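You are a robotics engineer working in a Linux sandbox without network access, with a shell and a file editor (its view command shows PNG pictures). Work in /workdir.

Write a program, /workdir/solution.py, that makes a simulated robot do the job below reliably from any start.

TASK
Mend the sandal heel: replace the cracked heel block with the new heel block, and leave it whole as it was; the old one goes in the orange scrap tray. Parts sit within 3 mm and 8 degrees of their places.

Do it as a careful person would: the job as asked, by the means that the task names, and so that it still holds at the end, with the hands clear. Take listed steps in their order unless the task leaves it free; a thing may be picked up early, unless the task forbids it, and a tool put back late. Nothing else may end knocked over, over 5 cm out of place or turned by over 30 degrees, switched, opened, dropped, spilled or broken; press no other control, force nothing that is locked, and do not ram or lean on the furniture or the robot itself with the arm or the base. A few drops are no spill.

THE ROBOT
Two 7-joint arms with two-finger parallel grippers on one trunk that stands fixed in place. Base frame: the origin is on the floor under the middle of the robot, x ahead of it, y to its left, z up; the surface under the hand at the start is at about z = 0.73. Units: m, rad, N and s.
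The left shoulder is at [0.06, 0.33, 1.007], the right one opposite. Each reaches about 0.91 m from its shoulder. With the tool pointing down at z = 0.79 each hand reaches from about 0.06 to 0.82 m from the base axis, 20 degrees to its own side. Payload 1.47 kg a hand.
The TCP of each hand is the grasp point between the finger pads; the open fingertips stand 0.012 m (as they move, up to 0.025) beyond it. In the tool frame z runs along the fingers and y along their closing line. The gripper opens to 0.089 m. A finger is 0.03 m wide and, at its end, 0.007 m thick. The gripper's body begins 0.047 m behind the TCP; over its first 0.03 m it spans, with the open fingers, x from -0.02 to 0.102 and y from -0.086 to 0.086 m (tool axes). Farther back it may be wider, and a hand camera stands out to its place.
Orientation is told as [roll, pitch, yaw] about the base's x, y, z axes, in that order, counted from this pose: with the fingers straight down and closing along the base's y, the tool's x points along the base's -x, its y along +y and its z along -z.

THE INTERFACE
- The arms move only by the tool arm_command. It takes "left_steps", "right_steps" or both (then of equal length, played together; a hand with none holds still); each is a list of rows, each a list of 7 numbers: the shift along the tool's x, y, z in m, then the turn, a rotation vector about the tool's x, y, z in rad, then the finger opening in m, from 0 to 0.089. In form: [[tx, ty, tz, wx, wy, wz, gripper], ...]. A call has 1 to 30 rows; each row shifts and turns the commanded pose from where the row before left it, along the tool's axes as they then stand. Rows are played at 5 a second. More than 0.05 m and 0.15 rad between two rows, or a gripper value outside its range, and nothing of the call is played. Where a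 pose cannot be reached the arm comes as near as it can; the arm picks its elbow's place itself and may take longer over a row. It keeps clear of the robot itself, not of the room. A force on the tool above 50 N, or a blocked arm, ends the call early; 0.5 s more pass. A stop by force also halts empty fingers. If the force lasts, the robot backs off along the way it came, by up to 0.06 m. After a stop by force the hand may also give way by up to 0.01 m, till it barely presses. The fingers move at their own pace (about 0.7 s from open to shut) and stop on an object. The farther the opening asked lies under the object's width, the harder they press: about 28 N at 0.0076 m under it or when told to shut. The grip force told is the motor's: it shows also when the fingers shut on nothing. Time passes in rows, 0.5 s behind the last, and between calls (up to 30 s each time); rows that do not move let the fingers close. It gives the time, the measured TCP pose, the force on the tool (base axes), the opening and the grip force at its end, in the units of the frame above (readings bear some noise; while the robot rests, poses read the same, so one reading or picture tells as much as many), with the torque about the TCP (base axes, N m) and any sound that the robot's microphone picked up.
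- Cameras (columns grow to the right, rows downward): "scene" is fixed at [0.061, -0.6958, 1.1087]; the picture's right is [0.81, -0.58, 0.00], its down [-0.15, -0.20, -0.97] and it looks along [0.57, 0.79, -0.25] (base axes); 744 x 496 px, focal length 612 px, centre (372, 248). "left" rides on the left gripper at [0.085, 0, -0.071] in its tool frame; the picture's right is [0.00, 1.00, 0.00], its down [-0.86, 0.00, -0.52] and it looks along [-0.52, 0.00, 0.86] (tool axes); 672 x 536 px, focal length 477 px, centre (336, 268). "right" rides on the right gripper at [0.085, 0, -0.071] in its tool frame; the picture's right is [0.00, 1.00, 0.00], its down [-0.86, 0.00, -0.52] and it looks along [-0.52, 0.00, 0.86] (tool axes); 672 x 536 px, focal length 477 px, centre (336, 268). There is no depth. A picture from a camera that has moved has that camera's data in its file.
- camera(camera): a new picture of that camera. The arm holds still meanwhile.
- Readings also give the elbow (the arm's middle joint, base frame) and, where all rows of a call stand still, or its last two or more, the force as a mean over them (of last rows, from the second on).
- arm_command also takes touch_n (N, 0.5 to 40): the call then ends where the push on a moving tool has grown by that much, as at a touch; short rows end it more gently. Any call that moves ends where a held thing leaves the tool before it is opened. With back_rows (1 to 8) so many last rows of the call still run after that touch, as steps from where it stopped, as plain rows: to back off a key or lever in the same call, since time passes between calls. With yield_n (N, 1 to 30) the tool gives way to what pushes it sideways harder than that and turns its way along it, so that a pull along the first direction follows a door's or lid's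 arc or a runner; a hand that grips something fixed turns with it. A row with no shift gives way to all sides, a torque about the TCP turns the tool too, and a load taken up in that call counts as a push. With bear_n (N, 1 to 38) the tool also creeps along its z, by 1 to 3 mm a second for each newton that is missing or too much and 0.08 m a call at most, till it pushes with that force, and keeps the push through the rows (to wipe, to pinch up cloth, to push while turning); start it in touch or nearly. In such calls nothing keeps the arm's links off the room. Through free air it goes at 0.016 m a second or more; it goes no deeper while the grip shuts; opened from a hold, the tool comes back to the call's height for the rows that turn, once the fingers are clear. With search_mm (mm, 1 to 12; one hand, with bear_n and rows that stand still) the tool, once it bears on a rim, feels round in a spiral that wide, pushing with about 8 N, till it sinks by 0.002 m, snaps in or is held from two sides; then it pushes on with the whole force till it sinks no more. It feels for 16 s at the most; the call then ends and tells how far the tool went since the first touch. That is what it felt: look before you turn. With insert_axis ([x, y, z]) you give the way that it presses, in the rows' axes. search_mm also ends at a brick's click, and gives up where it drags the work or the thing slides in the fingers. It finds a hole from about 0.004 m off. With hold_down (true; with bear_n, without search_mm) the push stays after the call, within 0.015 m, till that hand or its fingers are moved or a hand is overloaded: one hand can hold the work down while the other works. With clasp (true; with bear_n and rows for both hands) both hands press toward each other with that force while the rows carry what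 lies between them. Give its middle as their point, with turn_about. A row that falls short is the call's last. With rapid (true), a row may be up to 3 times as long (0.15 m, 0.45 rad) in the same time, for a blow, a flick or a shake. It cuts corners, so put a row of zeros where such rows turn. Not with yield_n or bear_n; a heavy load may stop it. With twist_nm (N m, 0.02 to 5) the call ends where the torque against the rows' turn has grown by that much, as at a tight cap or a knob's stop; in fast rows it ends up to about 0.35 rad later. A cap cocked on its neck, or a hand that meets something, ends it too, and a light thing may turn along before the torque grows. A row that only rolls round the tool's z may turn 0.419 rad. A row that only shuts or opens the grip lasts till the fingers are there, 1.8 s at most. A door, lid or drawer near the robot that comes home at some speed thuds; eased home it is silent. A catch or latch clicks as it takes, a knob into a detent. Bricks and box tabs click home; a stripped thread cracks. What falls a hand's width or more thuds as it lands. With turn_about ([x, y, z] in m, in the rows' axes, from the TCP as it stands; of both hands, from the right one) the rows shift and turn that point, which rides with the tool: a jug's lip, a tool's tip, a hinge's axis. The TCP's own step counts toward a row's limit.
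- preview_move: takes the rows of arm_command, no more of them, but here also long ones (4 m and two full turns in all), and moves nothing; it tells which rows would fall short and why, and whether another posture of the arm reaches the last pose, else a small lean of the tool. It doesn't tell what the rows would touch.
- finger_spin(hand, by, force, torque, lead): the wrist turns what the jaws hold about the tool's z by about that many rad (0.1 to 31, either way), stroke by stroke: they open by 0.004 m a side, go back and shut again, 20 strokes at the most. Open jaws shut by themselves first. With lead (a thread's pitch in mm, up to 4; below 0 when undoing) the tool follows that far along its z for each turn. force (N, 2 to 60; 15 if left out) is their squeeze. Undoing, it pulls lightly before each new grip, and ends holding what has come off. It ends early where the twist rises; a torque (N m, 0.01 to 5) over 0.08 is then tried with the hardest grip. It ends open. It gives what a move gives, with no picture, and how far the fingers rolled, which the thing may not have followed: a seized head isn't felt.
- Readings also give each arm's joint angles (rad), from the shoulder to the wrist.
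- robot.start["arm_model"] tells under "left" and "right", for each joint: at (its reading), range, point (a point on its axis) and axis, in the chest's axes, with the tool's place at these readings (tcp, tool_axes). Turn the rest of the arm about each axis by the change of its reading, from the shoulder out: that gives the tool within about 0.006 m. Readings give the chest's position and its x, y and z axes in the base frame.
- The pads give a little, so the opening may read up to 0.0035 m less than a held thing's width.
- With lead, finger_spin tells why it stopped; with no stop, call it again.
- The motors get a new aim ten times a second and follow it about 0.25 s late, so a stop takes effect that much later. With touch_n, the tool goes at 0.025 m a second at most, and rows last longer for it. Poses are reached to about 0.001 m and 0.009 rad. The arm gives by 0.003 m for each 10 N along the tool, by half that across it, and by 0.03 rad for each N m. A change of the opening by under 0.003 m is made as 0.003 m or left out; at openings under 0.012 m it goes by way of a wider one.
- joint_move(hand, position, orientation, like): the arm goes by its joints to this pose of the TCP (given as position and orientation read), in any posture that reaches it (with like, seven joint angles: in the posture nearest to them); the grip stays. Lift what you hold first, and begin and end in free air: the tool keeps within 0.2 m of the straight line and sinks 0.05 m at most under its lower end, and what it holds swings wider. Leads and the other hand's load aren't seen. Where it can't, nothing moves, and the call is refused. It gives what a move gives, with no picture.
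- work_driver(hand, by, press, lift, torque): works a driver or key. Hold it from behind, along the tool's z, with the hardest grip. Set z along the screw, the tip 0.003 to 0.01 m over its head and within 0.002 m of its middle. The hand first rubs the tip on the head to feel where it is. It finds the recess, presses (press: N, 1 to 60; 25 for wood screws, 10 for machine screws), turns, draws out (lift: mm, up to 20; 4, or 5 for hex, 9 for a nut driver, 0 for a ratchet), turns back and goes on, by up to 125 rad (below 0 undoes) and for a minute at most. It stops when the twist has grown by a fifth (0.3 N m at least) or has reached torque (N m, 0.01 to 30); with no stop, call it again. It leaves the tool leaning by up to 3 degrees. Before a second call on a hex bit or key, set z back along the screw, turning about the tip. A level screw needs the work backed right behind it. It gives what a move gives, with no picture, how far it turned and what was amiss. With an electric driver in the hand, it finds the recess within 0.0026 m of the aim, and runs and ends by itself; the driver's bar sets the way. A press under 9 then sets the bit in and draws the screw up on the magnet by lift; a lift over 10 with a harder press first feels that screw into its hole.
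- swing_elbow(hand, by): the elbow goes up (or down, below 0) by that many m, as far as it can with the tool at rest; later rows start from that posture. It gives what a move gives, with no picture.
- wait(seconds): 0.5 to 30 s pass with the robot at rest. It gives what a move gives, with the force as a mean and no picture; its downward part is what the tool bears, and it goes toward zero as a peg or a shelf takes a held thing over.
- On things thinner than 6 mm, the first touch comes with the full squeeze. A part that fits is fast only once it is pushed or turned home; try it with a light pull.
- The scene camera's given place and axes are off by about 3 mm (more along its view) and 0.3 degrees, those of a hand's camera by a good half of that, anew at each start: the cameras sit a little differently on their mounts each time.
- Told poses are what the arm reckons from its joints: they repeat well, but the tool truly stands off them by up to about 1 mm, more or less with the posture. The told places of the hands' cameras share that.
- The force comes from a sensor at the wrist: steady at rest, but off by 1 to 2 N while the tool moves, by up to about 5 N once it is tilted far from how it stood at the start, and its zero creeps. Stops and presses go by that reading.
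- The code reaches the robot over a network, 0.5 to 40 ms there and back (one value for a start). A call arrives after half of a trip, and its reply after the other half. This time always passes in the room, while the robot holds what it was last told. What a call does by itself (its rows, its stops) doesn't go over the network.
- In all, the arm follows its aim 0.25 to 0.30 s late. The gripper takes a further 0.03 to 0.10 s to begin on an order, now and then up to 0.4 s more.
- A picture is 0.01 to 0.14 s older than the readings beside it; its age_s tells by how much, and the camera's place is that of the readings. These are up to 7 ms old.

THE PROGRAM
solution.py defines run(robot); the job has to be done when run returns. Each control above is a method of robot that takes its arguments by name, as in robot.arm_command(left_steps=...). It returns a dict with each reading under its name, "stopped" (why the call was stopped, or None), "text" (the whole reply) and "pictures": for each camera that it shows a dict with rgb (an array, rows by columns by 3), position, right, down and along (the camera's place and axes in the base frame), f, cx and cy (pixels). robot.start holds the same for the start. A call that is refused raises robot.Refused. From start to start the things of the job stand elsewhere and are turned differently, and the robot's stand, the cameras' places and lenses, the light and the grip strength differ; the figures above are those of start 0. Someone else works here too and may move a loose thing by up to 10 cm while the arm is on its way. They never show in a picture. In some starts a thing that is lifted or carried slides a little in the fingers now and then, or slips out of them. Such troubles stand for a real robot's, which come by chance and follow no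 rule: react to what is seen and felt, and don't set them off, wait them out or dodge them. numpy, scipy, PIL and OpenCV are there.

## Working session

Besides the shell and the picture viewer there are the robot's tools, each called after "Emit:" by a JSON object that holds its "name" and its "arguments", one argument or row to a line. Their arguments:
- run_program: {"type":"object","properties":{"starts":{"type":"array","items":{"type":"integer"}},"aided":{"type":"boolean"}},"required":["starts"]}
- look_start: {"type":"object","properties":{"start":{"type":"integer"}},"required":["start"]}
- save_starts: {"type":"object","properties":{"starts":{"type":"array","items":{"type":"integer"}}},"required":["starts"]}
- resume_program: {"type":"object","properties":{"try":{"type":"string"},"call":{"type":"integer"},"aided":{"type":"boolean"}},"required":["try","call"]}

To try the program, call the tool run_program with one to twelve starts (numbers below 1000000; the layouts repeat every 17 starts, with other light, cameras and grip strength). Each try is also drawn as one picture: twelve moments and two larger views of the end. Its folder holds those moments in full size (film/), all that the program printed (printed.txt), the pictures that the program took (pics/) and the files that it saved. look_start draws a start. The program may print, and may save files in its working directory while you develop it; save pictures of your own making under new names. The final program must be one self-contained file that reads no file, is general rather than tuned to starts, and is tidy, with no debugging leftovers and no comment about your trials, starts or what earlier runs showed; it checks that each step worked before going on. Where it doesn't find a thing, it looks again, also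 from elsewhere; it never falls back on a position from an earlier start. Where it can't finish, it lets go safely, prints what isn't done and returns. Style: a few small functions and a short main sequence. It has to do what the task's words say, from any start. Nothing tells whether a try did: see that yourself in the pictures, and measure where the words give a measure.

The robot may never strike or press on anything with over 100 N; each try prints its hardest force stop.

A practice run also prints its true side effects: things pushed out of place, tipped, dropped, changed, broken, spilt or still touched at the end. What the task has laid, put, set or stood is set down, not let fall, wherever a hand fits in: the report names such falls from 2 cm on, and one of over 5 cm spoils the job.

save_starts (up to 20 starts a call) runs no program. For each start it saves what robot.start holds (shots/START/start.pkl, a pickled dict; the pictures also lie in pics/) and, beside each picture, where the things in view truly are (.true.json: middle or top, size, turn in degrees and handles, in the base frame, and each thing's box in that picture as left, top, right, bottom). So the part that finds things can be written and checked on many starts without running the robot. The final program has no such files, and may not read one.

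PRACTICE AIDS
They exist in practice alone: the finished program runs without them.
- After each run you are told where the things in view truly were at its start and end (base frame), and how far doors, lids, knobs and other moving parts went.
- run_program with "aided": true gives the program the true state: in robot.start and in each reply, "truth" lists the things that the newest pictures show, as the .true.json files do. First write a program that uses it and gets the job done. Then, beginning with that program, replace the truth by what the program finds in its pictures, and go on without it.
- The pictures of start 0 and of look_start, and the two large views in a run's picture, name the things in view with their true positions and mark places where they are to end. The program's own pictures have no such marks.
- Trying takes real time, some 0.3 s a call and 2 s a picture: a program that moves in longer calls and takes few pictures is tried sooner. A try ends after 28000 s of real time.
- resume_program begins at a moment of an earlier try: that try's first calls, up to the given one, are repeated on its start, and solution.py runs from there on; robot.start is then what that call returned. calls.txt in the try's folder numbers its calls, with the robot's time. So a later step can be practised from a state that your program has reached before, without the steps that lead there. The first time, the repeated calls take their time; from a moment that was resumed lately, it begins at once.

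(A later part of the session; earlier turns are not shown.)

```bash
cd /workdir && cat src/a_geom.py src/b_view.py
```

```text
"""Replace the cracked block in a sandal's heel.

The heel is a stack of D-shaped layers on a flat spike: block, trim, lift and
a tip that snaps on. The left hand unstacks and restacks them; the right hand
holds the sandal down and serves the side of the table that the left can't reach.

Poses are 4x4 matrices. A layer's frame lies in its underside, at the middle of
its slot, with x toward its flat face. A hand's frame lies at the TCP, with x
toward the camera and z toward the wrist.
"""
import contextlib
import itertools

import cv2
import numpy as np
from numpy.linalg import inv, norm
from scipy import ndimage
from scipy.spatial.transform import Rotation

TABLE = 0.73
RADIUS, FLAT, SLOT = 0.026, 0.022, (0.0063, 0.0037)
THICK = {"tip": 0.008, "lift": 0.008, "trim": 0.008, "old block": 0.026, "new block": 0.026}
LEVEL = {"tip": 0.0423, "lift": 0.034, "trim": 0.026, "old block": 0.0, "new block": 0.0}
SEAT_HEIGHT, SPIKE_HEIGHT, HEEL_HEIGHT = 0.088, 0.0475, 0.0513
TRAY_HALF, TRAY_RIM, TRAY_FLOOR = 0.06, 0.03, 0.004


# ---------------------------------------------------------------- geometry

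def pose(x=0.0, y=0.0, z=0.0, yaw=0.0, pitch=0.0, roll=0.0):
    """One pose, or a stack of them if the arguments are arrays."""
    values = np.stack(np.broadcast_arrays(x, y, z, yaw, pitch, roll), -1).astype(float)
    flat = values.reshape(-1, 6)
    result = np.tile(np.eye(4), (len(flat), 1, 1))
    result[:, :3, :3] = Rotation.from_euler("ZYX", flat[:, 3:]).as_matrix()
    result[:, :3, 3] = flat[:, :3]
    return result if values.ndim > 1 else result[0]


def numbers(frame):
    """x, y, z, yaw, pitch and roll of a pose."""
    r = frame[:3, :3]
    return np.r_[frame[:3, 3], np.arctan2(r[1, 0], r[0, 0]),
                 -np.arcsin(np.clip(r[2, 0], -1, 1)), np.arctan2(r[2, 1], r[2, 2])]


def pose_grid(**ranges):
    return pose(**dict(zip(ranges, np.meshgrid(*ranges.values(), indexing="ij"))))


def span(half, step):
    return np.arange(-round(half / step), round(half / step) + 1) * step


def at_height(frame, z):
    return pose(z=z - frame[2, 3]) @ frame


def flipped(kind):
    return pose(z=THICK[kind], roll=np.pi)


def middle(kind, frames):
    return frames[..., :3, 3] + frames[..., :3, 2] * THICK[kind] / 2


def apart(a, b):
    return norm(a[:2, 3] - b[:2, 3])


def rotate(frames, vectors):
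    return vectors @ np.swapaxes(frames[..., :3, :3], -1, -2)


def place(frames, points):
    return rotate(frames, points) + frames[..., None, :3, 3]


# ------------------------------------------------------------- edge models
# A model has one row per edge point: the point, the edge's direction, and the
# normal of the face that must look at the camera for the edge to show.

def segment(start, end, count, facing=(0, 0, 1)):
    start, end = np.array(start, float), np.array(end, float)
    along = (end - start) / norm(end - start)
    return np.array([[start + (end - start) * (i + 0.5) / count, along, facing] for i in range(count)])


def arc(z, first, last, count):
    radius = RADIUS - 0.00015               # the round side is faceted
    return np.array([[(radius * np.cos(a), radius * np.sin(a), z), (-np.sin(a), np.cos(a), 0), (0, 0, 1)]
                     for a in np.linspace(first, last, 2 * count + 1)[1::2]])


def rectangle(x, y, z, count, corner=0.0):
    sides = [((x, corner - y), (x, y - corner)), ((x - corner, y), (corner - x, y)),
             ((-x, y - corner), (-x, corner - y)), ((corner - x, -y), (x - corner, -y))]
    return np.vstack([segment((*a, z), (*b, z), count) for a, b in sides])


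def outline(z):
    x, y = FLAT - 0.003, RADIUS - 0.003
    return np.vstack([arc(z, np.pi / 2, 3 * np.pi / 2, 24),
                      segment((0, -RADIUS, z), (x, -RADIUS, z), 7),
                      segment((FLAT, -y, z), (FLAT, y, z), 15),
                      segment((x, RADIUS, z), (0, RADIUS, z), 7)])


def on_wall(model):
    """The same ring of edges, showing only where the wall faces the camera."""
    model[:, 2] = np.cross(model[:, 1], (0, 0, 1))
    return model


def moved(model, frame):
    return rotate(frame, model) + [frame[:3, 3], (0, 0, 0), (0, 0, 0)]


def silhouette(kind):
    """Only the edges where a layer ends against what is behind it."""
    return np.vstack([on_wall(outline(THICK[kind])) * [[1], [1], [-1]], on_wall(outline(0))])


def fallen_model(kind):
    """A layer's edges, whichever way up it lies. The black tip shows none but its silhouette."""
    corner = (FLAT, RADIUS, 0), (FLAT, RADIUS, THICK[kind]), 1 + int(THICK[kind] / 0.008)
    half = np.vstack([outline(THICK[kind]), on_wall(outline(THICK[kind]))[::2], rectangle(*SLOT, THICK[kind], 1),
                      segment(*corner, (1, 0, 0)), segment(*corner, (0, 1, 0))])
    return silhouette(kind) if kind == "tip" else np.vstack([half, moved(half, flipped(kind))])


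def layer_model(kind):
    edges = [outline(THICK[kind]), on_wall(outline(0))]
    if kind != "tip":
        edges.append(rectangle(*SLOT, THICK[kind], 3, 0.001))
    return np.vstack(edges)


def spike_model(level):
    """The spike as far as it stands out over a stack of that height."""
    x, y, shoulder = 0.006, 0.0035, SPIKE_HEIGHT - 0.002
    count = 2 + int((shoulder - level) / 0.008)
    shank = [segment((a * x, b * y, level), (a * x, b * y, shoulder), count, (a, 0, 0))
             for a in (-1, 1) for b in (-1, 1)]
    sides = [segment((-x, b * y, shoulder), (x, b * y, shoulder), 3) for b in (-1, 1)]
    return np.vstack([rectangle(x - 0.001, y - 0.001, SPIKE_HEIGHT, 4, 0.0005), *shank, *sides,
                      on_wall(rectangle(x, y, shoulder, 3, 0.001)), on_wall(rectangle(x, y, level, 3, 0.001))])


def heel_model(stack):
    """The edges of a heel with these layers on it, the lowest first."""
    if not stack:
        return spike_model(0)
    top = LEVEL[stack[-1]] + THICK[stack[-1]]
    edges = [outline(top)] + [on_wall(outline(LEVEL[kind])) for kind in stack]
    return np.vstack(edges if "tip" in stack else edges + [spike_model(top)] * 3)


MODEL = {kind: layer_model(kind) for kind in THICK}


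# ------------------------------------------------------------------ seeing

CELL = 0.0025
GRID = np.dstack(np.meshgrid(np.arange(0.2, 1.0, CELL), np.arange(-0.55, 0.65, CELL), TABLE, indexing="ij"))

# Logarithms of red, green and blue, relative to the table's.
TINT = {"tip": (-0.95, -1.04, -0.92), "lift": (0.26, 0.19, 0.28), "trim": (-0.05, -0.32, -0.91),
        "block": (-0.1, -0.36, -0.52), "table": (-0.1, -0.1, -0.1), "sole": (-0.62, -0.74, -0.665),
        "cradle": (-0.9, -0.89, -0.67), "tray": (0.1, -0.5, -1.1)}


def has_colour(kind, tints):
    off = tints[..., None, :] - np.array(list(TINT.values()))
    return np.argmin(off.var(-1) + 0.005 * off.mean(-1) ** 2, -1) == list(TINT).index(kind.split()[-1])


class View:
    """One picture, with the means to lay models over it."""

    def __init__(self, picture, table_colour, eye_shift=(0, 0, 0)):
        self.table_colour = table_colour
        self.eye = np.array(picture["position"]) + eye_shift
        self.axes = np.array([picture[name] for name in ("right", "down", "along")])
        self.focal = picture["f"]
        self.centre = np.array([picture["cx"], picture["cy"]]) - 0.5
        self.rgb = cv2.GaussianBlur(np.asarray(picture["rgb"], np.float32), (0, 0), 0.8)
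        tone = np.log(cv2.GaussianBlur(self.rgb, (0, 0), 0.8) + 25)
        down, right = np.gradient(tone, axis=(0, 1))
        doubled = np.dstack([(right ** 2 - down ** 2).mean(2), (2 * right * down).mean(2)])
        self.edges = doubled / ((right ** 2 + down ** 2).mean(2)[..., None] + 0.015 ** 2)

    def pixels(self, points):
        local = (points - self.eye) @ self.axes.T
        return local[..., :2] / np.maximum(local[..., 2:], 1e-3) * self.focal + self.centre

    @staticmethod
    def sample(image, pixels, outside=np.nan):
        where = [pixels[..., 1], pixels[..., 0]]
        return np.stack([ndimage.map_coordinates(image[..., i], where, order=1, cval=outside)
                         for i in range(image.shape[2])], -1)

    def tint(self, points=None):
        """The colour at these points, or all over the picture."""
        rgb = cv2.GaussianBlur(self.rgb, (0, 0), 1.5) if points is None else self.sample(self.rgb, self.pixels(points), 0)
        return np.log((rgb + 10) / (self.table_colour + 10))

    def draw(self, model, frames):
        """Pixels of a model's edges, their normals in the picture, and which of them show."""
        points = place(frames, model[:, 0])
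        pixels = self.pixels(points)
        along = self.pixels(points + 1e-4 * rotate(frames, model[:, 1])) - pixels
        across = along[..., ::-1] * (1, -1) / (norm(along, axis=-1, keepdims=True) + 1e-12)
        rays = self.eye - points
        shows = (rays * rotate(frames, model[:, 2])).sum(-1) > 0.12 * norm(rays, axis=-1)
        return pixels, across, shows

    def match(self, model, frames):
        """How well the model's edges lie on the picture's, 1 at best."""
        pixels, across, shows = self.draw(model, frames)
        u, v = across[..., 0], across[..., 1]
        edges = self.sample(self.edges, pixels, 0.0)
        agreement = edges[..., 0] * (u * u - v * v) + edges[..., 1] * 2 * u * v
        return (agreement * shows).sum(-1) / np.maximum(shows.sum(-1), 0.3 * len(model))

    def best(self, model, frames):
        return frames[np.argmax(self.match(model, frames))]

    def edge_offsets(self, pixels, across, reach):
        """Distance along each normal to the edge nearby, and how distinct that is."""
        steps = span(reach + 1, 0.5)
        profile = self.sample(self.rgb, pixels[:, None] + steps[:, None] * across[:, None])
        slope = norm(profile[:, 2:] - profile[:, :-2], axis=-1) / (profile.mean((1, 2))[:, None] + 25)
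        slope, steps = np.nan_to_num(slope), steps[2:-2]
        before, here, after = slope[:, :-2], slope[:, 1:-1], slope[:, 2:]
        distinct = here / (here + 0.04) * ((here > before) & (here >= after))
        pick = np.arange(len(pixels)), np.argmax(distinct * np.exp(-0.5 * (steps / reach) ** 2), 1)
        bend = np.minimum((before - 2 * here + after)[pick], -1e-9)
        return steps[pick[1]] + np.clip(0.25 * (before - after)[pick] / bend, -0.25, 0.25), distinct[pick]

    def misfit(self, model, frame, nudges, reach):
        """For each edge point: how far off it is, how each nudge moves it, and how much it counts."""
        pixels, across, shows = self.draw(model, frame)
        offsets, distinct = self.edge_offsets(pixels, across, reach)
        shifts = self.pixels(place(frame @ nudges, model[:, 0])) - pixels
        return offsets, (shifts * across).sum(-1).T, shows * distinct ** 2

    def fit(self, model, frame, free=("x", "y", "yaw")):
        """Move the model along its free directions until it lies on the edges."""
        units = np.array([0.0001 if name in ("x", "y", "z") else 0.004 for name in free])
        nudges = np.array([pose(**{name: unit}) for name, unit in zip(free, units)])
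        for reach in (4, 3, 3, 2, 2, 1.5):
            offsets, gains, trust = self.misfit(model, frame, nudges, reach)
            step = np.zeros(len(free))
            for _ in range(3):
                weighted = gains.T * trust / (1 + ((offsets - gains @ step) / (0.3 * reach)) ** 2)
                step = np.linalg.solve(weighted @ gains + 0.0005 * np.eye(len(free)), weighted @ offsets)
            frame = frame @ pose(**dict(zip(free, step * units)))
        return frame

    def track(self, model, guess, free=("x", "y", "z", "yaw")):
        """The model's pose, given one that is a few millimetres off."""
        shifts = pose_grid(x=span(0.008, 0.001), y=span(0.008, 0.001))
        return self.fit(model, self.best(model, guess @ shifts), free)


class Stereo(View):
    """Two pictures that are matched and fitted as one."""

    def __init__(self, views):
        self.views = views

    def match(self, model, frames):
        return np.mean([view.match(model, frames) for view in self.views], 0)

    def misfit(self, *state):
        return map(np.concatenate, zip(*[view.misfit(*state) for view in self.views]))


def shapes(view, model, z, count=12):
    """Poses of whatever has a layer's outline and stands at that height, the best match first."""
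    centres = GRID + (0, 0, z - TABLE)
    seen = np.isfinite(view.sample(view.rgb[..., :1], view.pixels(centres))[..., 0])
    roundness = np.zeros(seen.shape)
    roundness[seen] = view.match(arc(model[0, 0, 2], 0, 2 * np.pi, 24), pose(*centres[seen].T))
    peaks = (roundness == ndimage.maximum_filter(roundness, 7)) & (roundness > 0.25)
    turns = pose_grid(x=span(0.002, 0.002), y=span(0.002, 0.002), yaw=np.radians(np.arange(0, 360, 8)))
    found = [view.fit(model, view.best(model, pose(*centre) @ turns))
             for centre in centres[peaks][np.argsort(-roundness[peaks])[:count]]]
    return sorted(found, key=lambda frame: -view.match(model, frame))


def is_layer(view, kind, frame):
    """Whether the picture shows that layer's shape and colour there."""
    face = view.tint(place(frame, outline(THICK[kind])[:, 0] * (0.7, 0.7, 1)))
    return view.match(MODEL[kind], frame) > 0.6 and has_colour(kind, np.median(face, 0))


def see_block(view):
    found = shapes(view, MODEL["new block"], TABLE)
    return next((frame for frame in found if is_layer(view, "new block", frame)), None)


def see_heel(view, stack):
    model = heel_model(stack)
    found = shapes(view, model, TABLE + SEAT_HEIGHT) if stack else []
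    return next((seat for seat in found if view.match(model, seat) > 0.65
                 and is_layer(view, stack[-1], seat @ pose(z=LEVEL[stack[-1]]))), None)


def fills(view, mask, kind, frames):
    """How well a layer's silhouette fills a patch of the mask, 1 at best."""
    ring, eye, half = outline(0)[::3, 0], place(inv(frames), view.eye[None]), THICK[kind] / 2
    face = -np.sign((ring * eye).sum(-1, keepdims=True) * eye)
    rims = [ring * (1 + gap / RADIUS) + (half + face * (half + gap)) * (0, 0, 1) for gap in (-0.003, 0.003)]
    inner, outer = [view.sample(mask, view.pixels(place(frames, rim))) for rim in rims]
    return np.nan_to_num(inner - outer).mean((-1, -2))


def climb(merit, tries, random):
    """Keep the best pose of each row of tries, and shake ever fewer of them ever more gently."""
    for count, spread in zip((80, 60, 40, 25, 16, 12, 10, 8), (1, 1, 0.8, 0.6, 0.5, 0.4, 0.25, 0)):
        merits = merit(tries)
        frames = tries[np.arange(len(tries)), merits.argmax(1)][np.argsort(-merits.max(1))[:count]]
        sizes = np.outer((0.003, 0.003, 0.005, 0.5, 0.25, 0.25), spread * np.linspace(0, 1, 100) ** 0.5)
        tries = frames[:, None] @ pose(*random.normal(0, sizes))
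    return frames


def see_fallen(pair, kind, vacant):
    """The likeliest pose of a layer that may lie anyhow, behind its merit, which is about 2 at best."""
    masks = {view: cv2.GaussianBlur(1.0 * has_colour(kind, view.tint()), (0, 0), 3)[..., None] for view in pair.views}
    model, random = fallen_model(kind), np.random.default_rng(0)

    def filling(frames):
        return np.mean([fills(view, mask, kind, frames) for view, mask in masks.items()], 0)

    def merit(frames):
        level = frames[..., 2, 2] > 0.99999
        return (filling(frames) + pair.match(model[::2], frames) + 0.1 * level) * vacant(middle(kind, frames))

    points = (GRID[::3, ::3, None] + np.arange(0.005, 0.16, 0.012)[:, None] * (0, 0, 1)).reshape(-1, 3)
    coloured = np.min([view.sample(mask, view.pixels(points), 0.0) for view, mask in masks.items()], (0, 2))
    middles = pose(*points[np.argsort(-coloured * vacant(points))[:8000]].T)[:, None]
    tilts = [0.15, 0.4, 0.7, 1.0] + [1.3, np.pi / 2] * 2 * ("block" in kind)
    attitudes = np.vstack(pose_grid(yaw=span(3, 0.3), pitch=tilts)[:, None] @ pose(0, 0, -THICK[kind] / 2, span(3, 0.3)))
    middles = middles[np.argsort(-filling(middles @ random.choice(attitudes, (8000, 4))).max(1))[:100]]
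    rough = climb(merit, middles @ random.choice(attitudes, (100, 200)), random)
    best = max([pair.fit(model, frame, ("x", "y", "z", "yaw", "pitch", "roll")) for frame in rough]
               + [pair.fit(model, pose(*numbers(frame)[:4]), ("x", "y", "z", "yaw")) for frame in rough], key=merit)
    return merit(best), best


def shows_pocket(view, tip):
    """Whether the tip's underside faces the camera. Only the pocket's long sides count: they cross the tread's ribs."""
    pocket = rectangle(*SLOT, THICK["tip"], 5, 0.001)
    log('   pocket', view.match(pocket[pocket[:, 1, 0] != 0], view.track(pocket, tip, ("x", "y"))))
    return view.match(pocket[pocket[:, 1, 0] != 0], view.track(pocket, tip, ("x", "y"))) > 0.45


def see_tray(view):
    red, green, _ = np.moveaxis(view.tint(GRID + (0, 0, TRAY_RIM)), -1, 0)
    patches, count = ndimage.label(ndimage.binary_opening((red - green > 0.42) & (red > -0.6)))
    for patch in range(1, count + 1):
        centre, sides, angle = cv2.minAreaRect(GRID[patches == patch][:, :2].astype(np.float32))
        if np.abs(np.array(sides) - 2 * TRAY_HALF).max() < 0.012:
            return pose(*centre, TABLE + TRAY_FLOOR, np.radians(angle))
    return None


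def see_bare_table(view):
    red, green, blue = np.moveaxis(view.tint(GRID), -1, 0)
    bare = (np.abs(2 * green - red - blue) < 0.09) & (np.abs(red - blue) < 0.12) & (np.abs(green + 0.2) < 0.4)
    return ndimage.binary_opening(ndimage.median_filter(bare, 5), iterations=3)
```

```bash
cd /workdir && cat src/c_hand.py src/d_bench.py
```

```text
# ------------------------------------------------------------------- hands

SQUEEZE, OPEN, WIDE = 0.039, 0.066, 0.089
PAD_DEPTH, SHUT_DEPTH = 0.0228, 0.0246      # fingertips under the TCP: on a layer, and shut
TRAVEL = TABLE + 0.20
MOST_BEARING = 38                           # what the arm can press with by itself
TOOL_AXES = np.array([1, -1, -1])


class Stuck(Exception):
    """The job can't go on."""


class Blocked(Stuck):
    """A hand didn't get where it was sent."""


class Slipped(Exception):
    """A layer is not in the fingers that should hold it."""


class Hand:
    def __init__(self, robot, side):
        self.robot, self.side = robot, side
        start = robot.start
        self.shoulder = np.add(start["chest position"], start["arm_model"][side]["point"][0])
        self.outward = np.sign(self.shoulder[1])
        self.rest = pose(0.40, 0.42 * self.outward, TABLE + 0.27, -self.outward * np.pi / 2)
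        self.eye_shift = np.zeros(3)
        self.table_colour = None
        self.opening = WIDE
        self.held = None                    # the held layer's pose in the hand's frame
        self.heard = ""
        self.read(start)
        self.aim = self.pose

    def read(self, reply):
        self.stopped = reply["stopped"]
        self.dropped = "left the tool" in str(self.stopped)
        self.heard += reply["text"].partition("heard:")[2].partition("\n")[0]
        self.pose = pose(*reply[self.side + "_position"], *reply[self.side + "_orientation"][::-1]) @ pose(yaw=np.pi)
        self.force = np.array(reply[self.side + "_contact_force"])
        self.width = reply[self.side + "_grip_width"]
        self.last_joint = -self.outward * reply[self.side + "_joint angles"][-1]

    def look(self):
        picture = self.robot.camera(camera=self.side)["pictures"][self.side]
        if self.table_colour is None:       # the top of a hand's first picture shows the table's empty front
            self.table_colour = np.median(picture["rgb"][:180], (0, 1))
        return View(picture, self.table_colour, rotate(self.pose, self.eye_shift))

    def bearing(self, frame):
        return np.arctan2(frame[1, 3] - self.shoulder[1], frame[0, 3] - self.shoulder[0])

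    def over(self, frame, z):
        """The easiest pose at that height over a place: upright, with the camera away from the shoulder."""
        return pose(*frame[:2, 3], z, self.bearing(frame))

    def wrist(self, frame):
        """The last three joints' angles, roughly, counted from the easiest pose."""
        return numbers(inv(frame) @ self.over(frame, 0))[3:]

    def twist(self, frame):
        return abs(self.wrist(frame)[0])

    def within_reach(self, frame):
        """The pose, drawn back toward the shoulder as far as the wrist needs."""
        wrist = frame[:3, 3] + 0.247 * frame[:3, 2] - self.shoulder
        excess = np.hypot(wrist @ frame[:3, 2], norm(wrist @ frame[:3, :2]) - 0.076) - 0.64
        return pose(*(-1.2 * max(excess, 0) * wrist[:2] / norm(wrist[:2]))) @ frame

    def can_reach(self, frame):
        above = pose(z=0.05) @ frame
        return (self.twist(frame) < 2.55 and norm(frame[:2, 3] - self.shoulder[:2]) > 0.25
                and self.outward * frame[1, 3] > -0.16 and apart(above, self.within_reach(above)) < 0.001)

    def play(self, steps, **options):
        rows = [[*(step[:3, 3] * TOOL_AXES), *(Rotation.from_matrix(step[:3, :3]).as_rotvec() * TOOL_AXES),
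                 self.opening] for step in steps]
        self.read(self.robot.arm_command(**{self.side + "_steps": np.array(rows).tolist()}, **options))

    def path(self, start, goal, step):
        """Poses along a straight line, turning the way that the last joint has room for."""
        ends = np.array([[*frame[:3, 3], self.bearing(frame), *self.wrist(frame)] for frame in (start, goal)])
        if start is self.aim and self.last_joint * ends[0, 4] < -6:
            ends[0, 4] += 2 * np.pi * np.sign(self.last_joint)
        change = ends[1] - ends[0]
        values = np.linspace(*ends, 2 + int(max(norm(change[:3]) / step, np.abs(change[3:]).sum() / 0.14))).T
        return pose(*values[:4]) @ inv(pose(0, 0, 0, *values[4:]))

    def move(self, goal, step=0.03, touch=None, via=()):
        """Go straight to a pose. With touch, stop at that force and tell whether it was met."""
        legs = [self.path(*ends, step) for ends in itertools.pairwise([self.aim, *via, goal])]
        steps = np.vstack([inv(leg[:-1]) @ leg[1:] for leg in legs])
        for first in range(0, len(steps), 30):
            self.play(steps[first:first + 30], **({"touch_n": touch} if touch else {}))
            if self.stopped:
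                break
        miss = numbers(inv(goal) @ self.pose)
        arrived = not self.stopped and norm(miss[:3]) < 0.008 and norm(miss[3:]) < 0.05
        self.aim = goal.copy()
        if not arrived:
            self.aim[:3, 3] = self.pose[:3, 3]
            if norm(miss[3:]) > 0.02:
                self.aim = self.pose
        self.check_hold()
        if self.dropped:                    # by the other hand
            return self.move(goal, step, touch)
        if not arrived and not (touch and self.stopped):
            raise Blocked(f"the {self.side} hand can't get where it has to go")
        return not arrived

    def check_hold(self):
        if self.held is not None and (self.width < SQUEEZE + 0.004 or self.dropped):
            self.held = None
            raise Slipped

    def settle(self, goal):
        """Go to a pose, then take out what the arm's friction left over."""
        self.move(goal, 0.01)
        for _ in range(3):
            miss = goal[:3, 3] - self.pose[:3, 3]
            if np.abs(miss).max() > 0.0006:
                self.move(pose(*(0.6 * miss)) @ self.aim)

    def shift(self, z, step=0.03, touch=None):
        return self.move(pose(z=z) @ self.aim, step, touch)

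    def raise_elbow(self):
        """So each pose has one posture, and the arm errs alike each time."""
        self.read(self.robot.swing_elbow(hand=self.side, by=0.3))
        self.check_hold()

    def travel(self, goal):
        """Go up, across and down to a pose."""
        if self.aim[2, 3] < TRAVEL - 0.005:
            self.move(self.within_reach(at_height(self.aim, TRAVEL)))
        self.move(self.within_reach(at_height(goal, max(TRAVEL, goal[2, 3]))), 0.04)
        self.raise_elbow()
        if goal[2, 3] < TRAVEL:
            self.move(self.within_reach(goal))

    def grip(self, opening):
        self.opening, self.held = opening, None
        self.play([pose()])

    def press(self, force, slide=(0, 0, 0), **options):
        """Come straight down on what is under the fingers and bear on it, sliding that far meanwhile."""
        down, slide = rotate(inv(self.pose), np.array([(0, 0, -1.0), slide]))
        self.play([pose(*slide / 8)] * 8, bear_n=force, insert_axis=(down * TOOL_AXES).tolist(), **options)
        self.aim = self.pose
        self.check_hold()

    def ease_off(self):
        self.press(1)

    def retire(self):
        if apart(self.aim, self.rest) > 0.02:
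            self.travel(self.rest)


# --------------------------------------------------------------- the bench

QUARTERS = np.array([0, 0.5, -0.5, 1]) * np.pi
ASIDE = pose(-0.08, -0.16)                  # where the layers wait, in the seat's frame
RELAY = pose(0.45, 0.0, TABLE)              # where both hands reach


def slab(x_from, x_to, half_y, z, gap=0.0):
    xs, ys = np.linspace(x_from, x_to, 2 + int((x_to - x_from) / 0.008)), np.linspace(gap, half_y, 9)
    return np.array([(x, side * y, z) for x in xs for y in ys for side in (-1, 1)])


def hull(opening):
    """The underside of a hand: fingers, knuckles, palm, camera, back and wrist."""
    half, gap = opening / 2, 0.42 * opening
    return np.vstack([slab(-0.015, 0.015, half + 0.013, -0.02, gap), slab(-0.016, 0.016, half + 0.02, 0.0, gap),
                      slab(-0.016, 0.016, half + 0.027, 0.025), slab(-0.01, 0.01, half + 0.038, 0.043),
                      slab(-0.01, 0.01, half + 0.047, 0.058), slab(-0.022, 0.038, 0.055, 0.045),
                      slab(0.04, 0.11, 0.022, 0.06), slab(0.1, 0.115, 0.022, 0.1), slab(-0.056, -0.02, 0.02, 0.08),
                      slab(-0.06, 0.06, 0.06, 0.13), slab(-0.12, 0.12, 0.1, 0.2)])


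# Boxes round the cradle, the sandal and the spike, in the seat's frame: x from, x to, half width, height.
SANDAL = [(-0.04, 0.212, 0.05, 0.012), (-0.037, 0.0, 0.022, 0.088), (-0.025, 0.03, 0.035, 0.088),
          *[(x, x + 0.005, 0.04, 0.079 + 0.42 * x) for x in np.arange(0.028, 0.08, 0.004)],
          *[(x, 0.21, 0.047, 0.079 + 0.42 * x) for x in np.arange(0.08, 0.142, 0.004)],
          (-0.006, 0.006, 0.004, 0.137)]


def footprint(frame, x_from, x_to, half_y):
    x, y = [row[0] * GRID[:, :1, 0] + row[1] * GRID[:1, :, 1] + row[3] for row in inv(pose(*numbers(frame)[:4]))[:2]]
    return (x > x_from) & (x < x_to) & (np.abs(y) < half_y)


def around(frame, radius):
    return norm(GRID[..., :2] - frame[:2, 3], axis=-1) < radius


def under(chart, points):
    """What a chart of the table tells for these points."""
    cells = np.round((points[..., :2] - GRID[0, 0, :2]) / CELL).astype(int).clip(0, np.array(chart.shape) - 1)
    return chart[cells[..., 0], cells[..., 1]]


def grip_pose(kind, turn=0.0, pitch=0.0):
    """The hand's pose in the frame of a layer that it grips."""
    sine, lean = np.sin(turn), 0.012 * np.sin(pitch)
    corner = 0.002 + (FLAT - 0.002) * abs(sine) + (RADIUS - 0.002) * abs(np.cos(turn))
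    return (pose(0.01 * (abs(sine) < 0.1), 0, max(0.002, THICK[kind] - 0.014), turn)
            @ pose(-lean, np.sign(sine) * (RADIUS - corner) / 2, abs(lean), pitch=pitch) @ pose(z=PAD_DEPTH))


class Bench:
    """What is known of the things on the table, and the hands that work there."""

    def __init__(self, robot):
        self.left, self.right = self.hands = Hand(robot, "left"), Hand(robot, "right")
        self.bare = np.zeros(GRID.shape[:2], bool)
        self.stack = ["old block", "trim", "lift", "tip"]
        self.loose = {}
        self.failed = []                    # hand poses at which a grip came to nothing
        self.seat = self.tray = self.heel_top = None
        self.busy = self.left

    def go(self, hand, goal):
        """Take one hand to a pose, with the other out of its way."""
        (self.right if hand is self.left else self.left).retire()
        self.busy = hand
        if hand.held is None or goal[2, 3] > TRAVEL:
            hand.travel(goal)
        else:
            self.carry(hand, goal)

    def carry(self, hand, goal):
        """Take a loaded hand to a pose, no higher than the things in the way demand."""
        frames = hand.path(hand.aim, goal, 0.02)
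        points = place(frames, np.vstack([hull(OPEN), place(hand.held, outline(0)[:, 0])]))
        floor = np.maximum(ndimage.maximum_filter(self.relief(), 21), TABLE + 0.015) + 0.02
        heights = frames[:, 2, 3] + (under(floor, points) - points[..., 2]).max(-1)
        via = [hand.within_reach(at_height(frame, min(z, TRAVEL))) for frame, z in zip(frames, heights)]
        hand.move(hand.within_reach(goal), via=via)
        hand.raise_elbow()

    def look(self, hand, goal):
        self.go(hand, goal)
        view = hand.look()
        self.bare |= see_bare_table(view)
        return view

    def tour(self, near):
        """Pairs of views from above a place, then from all over the table, the nearest first."""
        stations = pose_grid(x=(0.38, 0.5, 0.62, 0.74), y=(-0.25, -0.05, 0.15, 0.35))
        for at in [near] + sorted(stations, key=lambda at: apart(at, near)):
            hand = self.left if at[1, 3] > -0.06 else self.right
            camera = pose(at[0, 3] + 0.04, at[1, 3], TABLE + 0.35, hand.bearing(at), -0.3)
            yield Stereo([self.look(hand, camera @ pose(-0.085, y, -0.071)) for y in (-0.04, 0.04)])

    def search(self, name, detect, views, near):
        """Find a thing in these views, or else on a tour."""
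        for view in itertools.chain(views, (view for pair in self.tour(near) for view in pair.views)):
            found = detect(view)
            if found is not None:
                return found
        raise Stuck(f"the {name} is nowhere to be seen")

    def layers(self, but):
        placed = {kind: self.seat @ pose(z=LEVEL[kind]) for kind in self.stack} | self.loose
        return [(kind, frame) for kind, frame in placed.items() if kind != but]

    def find_fallen(self, kind, near):
        """Search for a layer that may lie anyhow. The longer that takes, the poorer a view of it will do."""
        def vacant(points):
            free = points[..., 2] > TABLE + THICK[kind] / 2 - 0.005
            for other, frame in self.layers(kind):
                least = 0.04 if "block" in kind and "block" in other else (THICK[kind] + THICK[other]) / 2 - 0.003
                free &= norm(points - middle(other, frame), axis=-1) > least
            return free

        sightings = []
        for pair in self.tour(near):
            sightings.append(see_fallen(pair, kind, vacant))
            log('   sighting', kind, round(sightings[-1][0], 2), fmt(sightings[-1][1]))
            merit, layer = max(sightings, key=lambda sighting: sighting[0])
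            if merit > max(1.2, 1.6 - 0.08 * len(sightings)):
                if layer[2, 2] > 0.99 and layer[2, 3] < TABLE + 0.005:
                    return at_height(pose(*numbers(layer)[:4]), TABLE)
                return layer if layer[:3, 2] @ (-0.2, 0.1, 1) > 0 else layer @ flipped(kind)
        raise Stuck(f"the {kind} is nowhere to be seen")

    def relief(self, but=None):
        """An upper bound on the height of everything on the table but one layer."""
        known = self.bare | footprint(self.seat, -0.06, 0.23, 0.07) | around(self.tray, 0.1)
        for frame in self.loose.values():
            known |= around(frame, 0.047)
        heights = np.where(known, 0, np.minimum(0.03 + 1.6 * CELL * ndimage.distance_transform_edt(~known), 0.27))
        boxes = [(self.seat, *box) for box in SANDAL] + [(self.tray, -TRAY_HALF, TRAY_HALF, TRAY_HALF, TRAY_FLOOR)]
        boxes += [(side, TRAY_HALF - 0.01, TRAY_HALF, TRAY_HALF, TRAY_RIM) for side in self.tray @ pose(yaw=QUARTERS)]
        boxes += [(frame, -RADIUS, FLAT, RADIUS, frame[2, 3] + THICK[kind] - TABLE) for kind, frame in self.layers(but)]
        for *box, height in boxes:
            heights = np.maximum(heights, height * footprint(*box))
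        return TABLE + heights

    def room(self, kind):
        """A chart of how far the table is bare all round, but for that layer."""
        return CELL * ndimage.distance_transform_edt(self.bare & (self.relief(kind) <= TABLE))

    def clearance(self, kind, frames, opening=OPEN):
        """For each pose of a hand, how far it keeps from everything but that layer, up to 15 mm."""
        relief, points = self.relief(kind), place(np.reshape(frames, (-1, 4, 4)), hull(opening))
        clear = [(under(ndimage.maximum_filter(relief, 2 * n + 1), points) < points[..., 2]).all(-1) for n in range(7)]
        return CELL * (np.sum(clear, 0) - 1)
```

```bash
cd /workdir && cat src/e_job.py; cat shim.py; cat exp_slip.py
```

```text
# ------------------------------------------------------- finding the parts

def survey(bench):
    """Find the tray, the heel and the new block."""
    views = [bench.look(hand, pose(0.38, 0.14 * hand.outward, TABLE + 0.4, np.pi)) for hand in (bench.right, bench.left)]
    centre = pose(0.62, 0.07, TABLE + 0.28, -np.pi / 2)
    views.insert(0, bench.look(bench.left, centre))
    bench.tray = bench.search("scrap tray", see_tray, views, centre)
    bench.seat = bench.search("heel", lambda view: see_heel(view, bench.stack), views[:1], centre)
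    bench.loose["new block"] = bench.search("new block", see_block, views, centre)


def over_heel(turn=0.0):
    return pose(z=0.112, yaw=turn) @ pose(x=0.01)


def touch_tip(bench):
    """Bring the left hand's shut fingers down on the middle of the tip; gives its height."""
    hand = bench.left
    hand.grip(0)
    hand.settle(bench.seat @ pose(z=HEEL_HEIGHT + SHUT_DEPTH + 0.007))
    if not hand.shift(-0.015, 0.001, touch=3):
        raise Stuck("the heel's tip can't be felt")
    return hand.pose[2, 3] - SHUT_DEPTH


def calibrate(bench):
    """See the heel from both ends and feel its height: that tells where the left camera truly sits."""
    hand, model = bench.left, heel_model(bench.stack)
    back, front = [bench.look(hand, bench.seat @ over_heel(turn)).track(model, bench.seat) for turn in (np.pi, 0.0)]
    bench.seat = at_height(front @ pose(*numbers(inv(front) @ back) / 2), bench.seat[2, 3])
    bench.heel_top = touch_tip(bench)
    bench.seat = at_height(bench.seat, bench.heel_top - HEEL_HEIGHT)
    hand.eye_shift = rotate(inv(hand.pose), bench.seat[:3, 3] - front[:3, 3])
    hand.shift(0.03)


def look_at_heel(bench, viewpoint):
    """Measure anew where the heel stands. The bare spike is too thin to tell its distance."""
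    model = heel_model(bench.stack)
    for _ in range(3):
        view = bench.look(bench.left, bench.seat @ viewpoint)
        seat = view.track(model, bench.seat, ("x", "y", "z") if bench.stack else ("x", "y"))
        log('   seat', len(bench.stack), fmt(seat), view.match(model, seat))
        if view.match(model, seat) > 0.45:
            bench.seat = seat
            break
        if bench.stack:
            bench.seat = bench.search("heel", lambda view: see_heel(view, bench.stack), [view], bench.seat)
    return view


def see_held(view, hand, kind):
    """Measure how the layer now sits in the fingers; tells whether it could be made out."""
    pads, layer = hand.pose @ pose(z=-PAD_DEPTH), pose(z=PAD_DEPTH) @ hand.held
    rim, model = moved(silhouette(kind), layer), moved(MODEL[kind], layer)
    for edges in (rim, model):
        edges[:, 0, 1] = edges[:, 0, 1].clip(0.0003 - hand.width / 2, hand.width / 2 - 0.0003)
    slides = pose_grid(x=span(0.005, 0.0007), z=span(0.006, 0.0007) - 0.002, pitch=span(0.27, 0.03))
    found = view.fit(model, view.best(np.vstack([rim, rim, model]), pads @ slides), ("x", "y", "z", "pitch"))
    log('   held', kind, fmt(inv(pads) @ found), view.match(model, found))
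    if view.match(model, found) < 0.45:
        return False
    hand.held = inv(hand.pose) @ found @ layer
    return True


def sits_on_heel(bench, kind):
    home = bench.seat @ pose(z=LEVEL[kind])
    view = bench.look(bench.left, bench.seat @ over_heel())
    layer = view.track(MODEL[kind], home)
    log('   sits', kind, fmt(inv(home) @ layer), view.match(MODEL[kind], layer))
    return view.match(MODEL[kind], layer) > 0.65 and norm((layer - home)[:3, 3]) < 0.004


def locate(bench, kind, spot):
    """See where a layer lies that was laid on a spot, or lost: on the heel, in the tray, on the table or astray."""
    near = bench.busy.pose if spot is None else spot
    bench.stack = [other for other in bench.stack if other != kind]
    bench.loose.pop(kind, None)
    if apart(near, bench.seat) < 0.04 and sits_on_heel(bench, kind):
        bench.stack.append(kind)
        return "heel"
    layer = None
    if spot is not None:
        view = bench.busy.look()
        layer = view.track(MODEL[kind], at_height(spot, TABLE + 0.002))
        log('   locate', kind, fmt(layer), view.match(MODEL[kind], layer))
        layer = at_height(layer, TABLE) if view.match(MODEL[kind], layer) > 0.7 else None
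    bench.loose[kind] = layer = bench.find_fallen(kind, near) if layer is None else layer
    if all(np.abs(inv(bench.tray) @ layer @ pose(z=THICK[kind] / 2))[:3, 3] < (0.045, 0.045, TRAY_RIM)):
        return "tray"
    return "table" if on_table(layer) else "astray"


# ----------------------------------------------------------- taking layers

GRIPS = list(itertools.product(np.radians(np.arange(0, 360, 30)), np.arange(-0.8, 0.7, 0.2)))
DRAG = 0.045


def on_table(layer):
    return layer[2, 3] < TABLE + 0.001


def grasp(hand, layer, grip):
    """Come down round a layer and take hold of it."""
    goal = layer @ grip
    hand.move(goal @ pose(z=0.02), 0.015)
    if hand.move(goal, 0.005, touch=6):
        raise Slipped
    hand.settle(goal)
    hand.grip(SQUEEZE)
    hand.held = inv(grip)
    hand.check_hold()


def pull_tip(bench):
    """Pull the gripped tip off while the right hand bears on the sole."""
    hand = bench.right
    spot = bench.seat @ pose(0.08, 0, 0.02)
    hold = pose(*spot[:3, 3], hand.bearing(spot) + np.pi / 2, 0, -0.7) @ pose(z=SHUT_DEPTH)
    free = pose(z=0.02) @ bench.left.aim
    hand.opening = 0
    hand.travel(hold @ pose(z=0.12))
    hand.move(pose(z=0.025) @ hold, 0.015)
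    try:
        if not hand.shift(-0.04, 0.002, touch=3):
            raise Stuck("the sole can't be felt")
        for force in (10, 22, 35):
            hand.press(force, hold_down=True)
            if not bench.left.move(free, 0.002, touch=force + 5):
                return
        raise Stuck("the tip doesn't come off")
    finally:
        hand.ease_off()
        hand.shift(0.025, 0.01)
        hand.move(hold @ pose(z=0.12))


def unstack(bench, kind):
    """Take the top layer off the spike."""
    hand, turn = bench.left, np.pi if kind == "tip" else 0.0
    hand.opening = OPEN
    look_at_heel(bench, over_heel(turn))
    grasp(hand, bench.seat @ pose(z=LEVEL[kind]), grip_pose(kind, turn))
    if kind == "tip":
        pull_tip(bench)
    elif hand.shift(SPIKE_HEIGHT - LEVEL[kind] + 0.01, 0.005, touch=6):
        hand.shift(-0.06, 0.005, touch=10)
        raise Slipped
    bench.stack.pop()
    return hand


def tray_spot(bench, hand, held):
    return min(bench.tray @ pose(yaw=QUARTERS), key=lambda spot: hand.twist(spot @ inv(held)))


def can_deliver(bench, hand, held, goal):
    """Whether a layer that is held like this can be taken straight to its goal."""
    square = abs(np.sin(2 * numbers(inv(held))[3])) < 0.2 and held[2, 2] > 0.96
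    if goal == "heel":
        return square and hand is bench.left and hand.can_reach(bench.seat @ pose(z=0.03) @ inv(held))
    return goal == "table" or square and hand.can_reach(tray_spot(bench, hand, held) @ inv(held))


def choose_grip(bench, kind, goal):
    """The hand and grip with most room. Best are upright, untried ones that take the layer to its goal at once."""
    options = []
    for hand, (turn, pitch) in itertools.product(bench.hands, GRIPS):
        grip = grip_pose(kind, turn, pitch)
        frame = bench.loose[kind] @ grip
        if frame[2, 2] > 0.55 and abs(frame[2, 1]) < 0.4 and hand.can_reach(frame):
            tried = sum(apart(frame, old) < 0.02 and np.abs(frame - old).max() < 0.3 for old in bench.failed)
            cost = (0.005 * (abs(pitch) + np.arccos(min(frame[2, 2], 1))) + 0.001 * (turn > 0) + 0.001 * abs(np.sin(turn))
                    + 0.003 * abs(np.sin(2 * turn)) + 0.01 * tried - 0.008 * can_deliver(bench, hand, inv(grip), goal))
            options.append((hand, grip, frame, cost))
    room = bench.clearance(kind, [option[2] for option in options])
    merits = [(free - option[3], index) for index, (option, free) in enumerate(zip(options, room)) if free >= 0]
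    log('   grip', kind, merits and (options[max(merits)[1]][0].side, fmt(options[max(merits)[1]][1]), float(room[max(merits)[1]])))
    return options[max(merits)[1]][:2] if merits else (None, None)


def choose_drag(bench, kind):
    """A hand, its pose with shut fingers on a layer, and the way from there to the most open table."""
    layer, room = bench.loose[kind], bench.room(kind)
    top = middle(kind, layer) + (0, 0, min(RADIUS, THICK[kind] / 2 / max(layer[2, 2], 0.01)))
    ways = pose(*top, np.radians(np.arange(0, 360, 15)))
    leans = pose_grid(pitch=span(0.8, 0.2), roll=span(0.4, 0.2))[..., None, :, :] @ pose(z=SHUT_DEPTH, yaw=QUARTERS)
    for way in ways[np.argsort(-under(room, place(ways, np.array([(0.04, 0, 0), (0.08, 0, 0)]))).sum(1))[:10]]:
        frames = way @ pose(0.012) @ leans.reshape(-1, 4, 4)
        clear = bench.clearance(kind, frames, 0)
        for index, hand in itertools.product(np.argsort(-clear - 0.01 * frames[:, 2, 2]), bench.hands):
            if clear[index] >= 0 and all(hand.can_reach(pose(*x * way[:3, 0]) @ frames[index]) for x in (0, DRAG)):
                return hand, frames[index], way[:3, 0]
    raise Stuck(f"there is no room to take the {kind}")


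def draw_out(bench, kind):
    """Slide a layer that can't be gripped where it lies out into the open."""
    hand, frame, way = choose_drag(bench, kind)
    log('   drag', kind, hand.side, fmt(frame), way)
    hand.opening = 0
    bench.go(hand, pose(z=0.01) @ frame @ pose(z=0.04))
    if not hand.move(pose(z=0.01) @ frame, 0.005, touch=4):
        hand.shift(-0.02, 0.002, touch=3)
    hand.press(3)
    hand.press(3, DRAG * way)
    hand.move(hand.aim @ pose(z=0.04))


def pick_up(bench, kind, goal):
    """Take a loose layer."""
    layer = bench.loose[kind]
    hand, grip = choose_grip(bench, kind, goal)
    awkward = layer[2, 3] < TABLE + 0.04 and sum(apart(layer, old) < 0.04 for old in bench.failed) >= 3
    if hand is None or awkward:
        bench.failed.clear()
        draw_out(bench, kind)
        raise Slipped
    bench.failed.append(layer @ grip)
    hand.opening = OPEN
    view = bench.look(hand, pose(z=0.06) @ layer @ grip)
    seen = view.track(MODEL[kind], layer)
    log('   pick', kind, fmt(seen), view.match(MODEL[kind], seen))
    if view.match(MODEL[kind], seen) > 0.6:
        layer = at_height(seen, TABLE) if on_table(layer) else seen
    elif on_table(layer):
        raise Slipped
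    grasp(hand, layer, grip)
    if hand.move(pose(z=0.025) @ hand.aim @ pose(z=0.025), 0.015, touch=None if on_table(layer) else 8):
        raise Slipped
    del bench.loose[kind], bench.failed[-1]
    return hand


def turn_over(bench):
    """Pass the tip from the left hand to the right one, which takes it from the other face."""
    giver, taker = bench.hands
    bench.go(giver, pose(0.42, 0.02, TABLE + 0.28, 0, -0.8, -np.pi / 2))
    see_held(giver.look(), giver, "tip")
    tip = giver.pose @ giver.held @ flipped("tip")
    facing = pose(0, 0, 0, 0, 0.8, np.pi / 2)
    grip = max((grip_pose("tip", turn) for turn in QUARTERS), key=lambda grip: np.trace(inv(facing) @ tip @ grip))
    taker.opening = OPEN
    taker.travel(tip @ grip @ pose(z=0.08))
    grasp(taker, tip, grip)
    giver.grip(OPEN)
    giver.move(giver.aim @ pose(z=0.08))
    return taker


# ----------------------------------------------------------- laying layers

def set_down(bench, hand, spot):
    """Lower the held layer onto a spot until it rests, and let go of it."""
    bench.go(hand, pose(z=0.04) @ spot @ inv(hand.held))
    if hand.shift(-0.028, 0.005, touch=4):
        bench.bare &= ~around(spot, 0.04)
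    elif not hand.shift(-0.025, 0.002, touch=3):
        raise Stuck("nothing bears the layer that is being set down")
    hand.grip(OPEN)
    hand.shift(0.055, 0.015)
    return spot


def park(bench, hand, kind, wish):
    """Lay the held layer on bare table, near the place wished for and within reach of the same hands."""
    def hands_at(spot):
        return {each for each in bench.hands if each.can_reach(each.over(spot, TABLE + 0.02) @ pose(x=0.03))}

    room = bench.room(kind)[::4, ::4]
    points, room = GRID[::4, ::4][room > 0.05], room[room > 0.05]
    points = points[np.argsort(norm(points[:, :2] - wish[:2, 3], axis=1) - 8 * np.minimum(room, 0.07))[:300]]
    for turn in QUARTERS if len(points) else ():
        spots = pose(*points.T, numbers(wish)[3] + turn)
        for spot, free in zip(spots, bench.clearance(kind, spots @ inv(hand.held))):
            if free > 0.012 and hand.can_reach(spot @ inv(hand.held)) and hands_at(spot) >= hands_at(wish):
                return set_down(bench, hand, spot)
    raise Stuck(f"there is no room to lay the {kind} down")


def find_tray(bench, hand):
    view = bench.look(hand, hand.over(bench.tray, TRAVEL + 0.07))
    bench.tray = bench.search("scrap tray", see_tray, [view], bench.tray)


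def scrap(bench, hand):
    """Lay the held layer in the tray, and see before and after that the tray has stayed put."""
    view = bench.look(hand, pose(z=0.04) @ tray_spot(bench, hand, hand.held) @ inv(hand.held) @ pose(-0.025))
    if see_bare_table(view)[around(bench.tray, TRAY_HALF - 0.015)].any():
        log('NOTE tray moved')
        find_tray(bench, hand)
    spot = set_down(bench, hand, tray_spot(bench, hand, hand.held))
    find_tray(bench, hand)
    return spot


def line_up(bench, kind):
    """See the held layer and the spike in one picture, and bring the one just over the other."""
    hand = bench.left
    clear = pose(z=SPIKE_HEIGHT + 0.02) @ inv(hand.held)
    if not see_held(look_at_heel(bench, pose(*(-0.03 * clear[:2, 0])) @ clear), hand, kind):
        return False
    ready = bench.seat @ pose(z=SPIKE_HEIGHT + 0.005) @ inv(hand.held)
    hand.move(at_height(hand.aim, ready[2, 3] + 0.01))
    hand.settle(ready)
    return True


def thread(bench, kind):
    """Let the held layer down the spike, feeling along its slot where it hangs; tells whether the spike went in."""
    hand = bench.left
    along, idle = bench.seat[:3, 0], hand.force

    def sink(force, slide=0.0):
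        for _ in range(4):
            before = hand.pose[2, 3]
            hand.press(force, slide * along)
            slide, height = 0.0, (inv(bench.seat) @ hand.pose @ hand.held)[2, 3]
            log('   short', round(height - LEVEL[kind], 4))
            if before - hand.pose[2, 3] < 0.002 or height < LEVEL[kind] + 0.002:
                break
        return height

    entered = max(SPIKE_HEIGHT - 0.007, LEVEL[kind] + 0.003)
    height = sink(4)
    way = 1 if (hand.force - idle) @ along > 0 else -1
    for slide in (1, 1, 1, -3, -1, -1, -1):
        if height > entered:
            height = sink(5, 0.0006 * way * slide)
    if LEVEL[kind] + 0.004 < height < entered:
        height = sink(10)
    hand.ease_off()
    return height < entered


def mount(bench, kind):
    """Put the held layer on the spike. If it won't go, lay it down to be taken afresh."""
    hand = bench.left
    if kind == "tip" and shows_pocket(hand.look(), hand.pose @ hand.held):
        return park(bench, turn_over(bench), kind, RELAY)
    hand.heard = ""
    for _ in range(3):
        if line_up(bench, kind):
            if thread(bench, kind):
                hand.grip(OPEN)
                return bench.seat
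            bench.seat = at_height(bench.seat, (hand.pose @ hand.held)[2, 3] - SPIKE_HEIGHT)
            hand.shift(0.012, 0.003, touch=5)
    return park(bench, hand, kind, bench.seat @ ASIDE)


# ----------------------------------------------------------------- the job

def bring(bench, kind, goal):
    """Get a layer to the heel, the tray or the table, wherever it is and whatever befalls it."""
    for _ in range(12):
        try:
            hand = unstack(bench, kind) if kind in bench.stack else pick_up(bench, kind, goal)
            if not can_deliver(bench, hand, hand.held, goal):
                spot = park(bench, hand, kind, RELAY)
            elif goal == "table":
                spot = park(bench, hand, kind, bench.seat @ ASIDE)
            else:
                spot = mount(bench, kind) if goal == "heel" else scrap(bench, hand)
        except (Slipped, Blocked) as trouble:
            log('SLIPPED', kind, repr(trouble))
            spot = let_go(bench, kind)
        if locate(bench, kind, spot) == goal:
            return
    raise Stuck(f"the {kind} can't be brought to the {goal}")


def let_go(bench, kind):
    """Empty the hands after a mishap; gives the spot where the layer was laid, if one still held it."""
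    for hand in bench.hands:
        if hand.held is not None and kind not in bench.stack:
            with contextlib.suppress(Slipped):
                return park(bench, hand, kind, RELAY)
    bench.busy.grip(OPEN)
    return None


def press_tip_home(bench):
    """Press on the tip ever harder until it snaps, then feel that the heel is as low as it was."""
    hand = bench.left
    touch_tip(bench)
    for force in (14, 20, 26, 32, 38, 42, 46):
        if "snap" in hand.heard:
            break
        if force <= MOST_BEARING:
            hand.press(force)
        else:
            hand.play([pose(z=-0.0004)] * 3)
    hand.ease_off()
    hand.shift(0.015, 0.01)
    proud = touch_tip(bench) - bench.heel_top
    log('   top', proud)
    if proud > (0.001 if "snap" in hand.heard else 0.0004):
        raise Stuck("the tip doesn't snap home")


def run(robot):
    bench = Bench(robot)
    to_do = [("tip", "table"), ("lift", "table"), ("trim", "table"), ("old block", "tray"),
             ("new block", "heel"), ("trim", "heel"), ("lift", "heel"), ("tip", "heel")]
    try:
        survey(bench)
        calibrate(bench)
        log('   calib', fmt(bench.seat), bench.left.eye_shift)
        while to_do:
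            bring(bench, *to_do[0])
            del to_do[0]
        press_tip_home(bench)
    except (Stuck, robot.Refused) as trouble:
        log(_tb.format_exc())
        print(f"Stopped: {trouble}. Not done:", *(f"{kind} to the {goal}," for kind, goal in to_do), "tip pressed home.")
        with contextlib.suppress(Stuck, robot.Refused):
            let_go(bench, to_do[0][0] if to_do else "tip")
    for hand in bench.hands:
        with contextlib.suppress(Stuck, Slipped, robot.Refused):
            hand.retire()


# ---- practice shim
import json as _json, traceback as _tb, inspect as _insp
_LOG=open('log.txt','w')
def log(*a): print(*a,file=_LOG,flush=True)
def fmt(f):
    if f is None: return 'None'
    n=numbers(f); return '[%.1f %.1f %.1f | %.1f %.1f %.1f]'%(*(n[:3]*1000),*np.degrees(n[3:]))
class Spy:
    def __init__(s,r): s.r=r; s.start=r.start; s.Refused=r.Refused; s.n=0; s.last=r.start; s.shots=[]; s.truth=r.start.get('truth')
    def who(s): return '>'.join([f.function for f in _insp.stack(0)[2:9] if f.filename.endswith('solution.py') and f.function not in('play','_run','run','f')][::-1])
    def __getattr__(s,name):
        def f(**k):
            rep=getattr(s.r,name)(**k); s.n+=1
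            if name=='camera':
                c=k['camera']; s.truth=rep.get('truth')
                s.shots.append(dict(n=s.n,cam=c,who=s.who(),truth=s.truth,pos=s.last.get(c+'_position'),ori=s.last.get(c+'_orientation'),width=s.last.get(c+'_grip_width'),eye=list(map(float,rep['pictures'][c]['position']))))
                _json.dump(s.shots,open('shots.json','w'))
                log(s.n,'PIC',c,s.who(),' '.join('%s%s/%d/%d'%(t['name'].replace('heel ','')[:4],[round(c*1000) for c in t['centre']],t['yaw'],t['tilt']) for t in (s.truth or []) if t['name'] in('heel tip','heel lift','heel trim','new heel block','cracked heel block','lasted sandal','scrap tray')).replace(', ',','))
            elif 'time_s' in rep:
                s.last=rep; h='left' if ('left_steps' in k or k.get('hand')=='left') else 'right'
                ex=[l for l in rep['text'].split('\n') if not l.startswith(('time_s','left_','right_','chest','left joints','right joints','stops so far')) and 'changed by as much' not in l]
                log(s.n,'t%.0f'%rep['time_s'],h[0].upper(),s.who(),len(k.get(h+'_steps',[])),{a:b for a,b in k.items() if 'steps' not in a and a!='insert_axis'} or '',rep[h+'_position'],rep[h+'_orientation'],'F',rep[h+'_contact_force'],'w',rep[h+'_grip_width'],'el',round(rep[h+'_elbow'][2],2),'j7',rep[h+'_joint angles'][6],'STOP:'+rep['stopped'][:70] if rep['stopped'] else '',ex or '')
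            else: log(s.n,name,rep['text'])
            return rep
        return f
np.set_printoptions(precision=4,suppress=True,linewidth=200)
_run=run
def run(robot):
    try: _run(Spy(robot))
    except Exception as e: log(_tb.format_exc()); print('FAILED',repr(e))
_go=Bench.go; _done=set(); _rng=None
def go(bench,hand,goal):
    global _rng
    L=bench.left
    if _rng is None: _rng=np.random.default_rng(int(L.robot.start['left_position'][0]*1e4+L.robot.start['left_position'][1]*1e5))
    if hand.held is not None and hand is L and apart(L.pose,bench.seat)<0.03 and L.pose[2,3]>0.85 and len(bench.stack) not in _done:
        _done.add(len(bench.stack))
        a=_rng.choice([np.pi,-np.pi/2,np.pi/2],p=[.4,.4,.2]); r=_rng.uniform(.064,.07)
        g=bench.seat@pose(r*np.cos(a),r*np.sin(a),_rng.uniform(0.02,0.05))@inv(L.held)
        _go(bench,L,pose(z=.03)@g); log('NOTE drop',np.round((inv(bench.seat)@L.pose@L.held)[:2,3]*1000))
        L.grip(0.058); L.grip(SQUEEZE); raise Slipped
    _go(bench,hand,goal)
Bench.go=go
```

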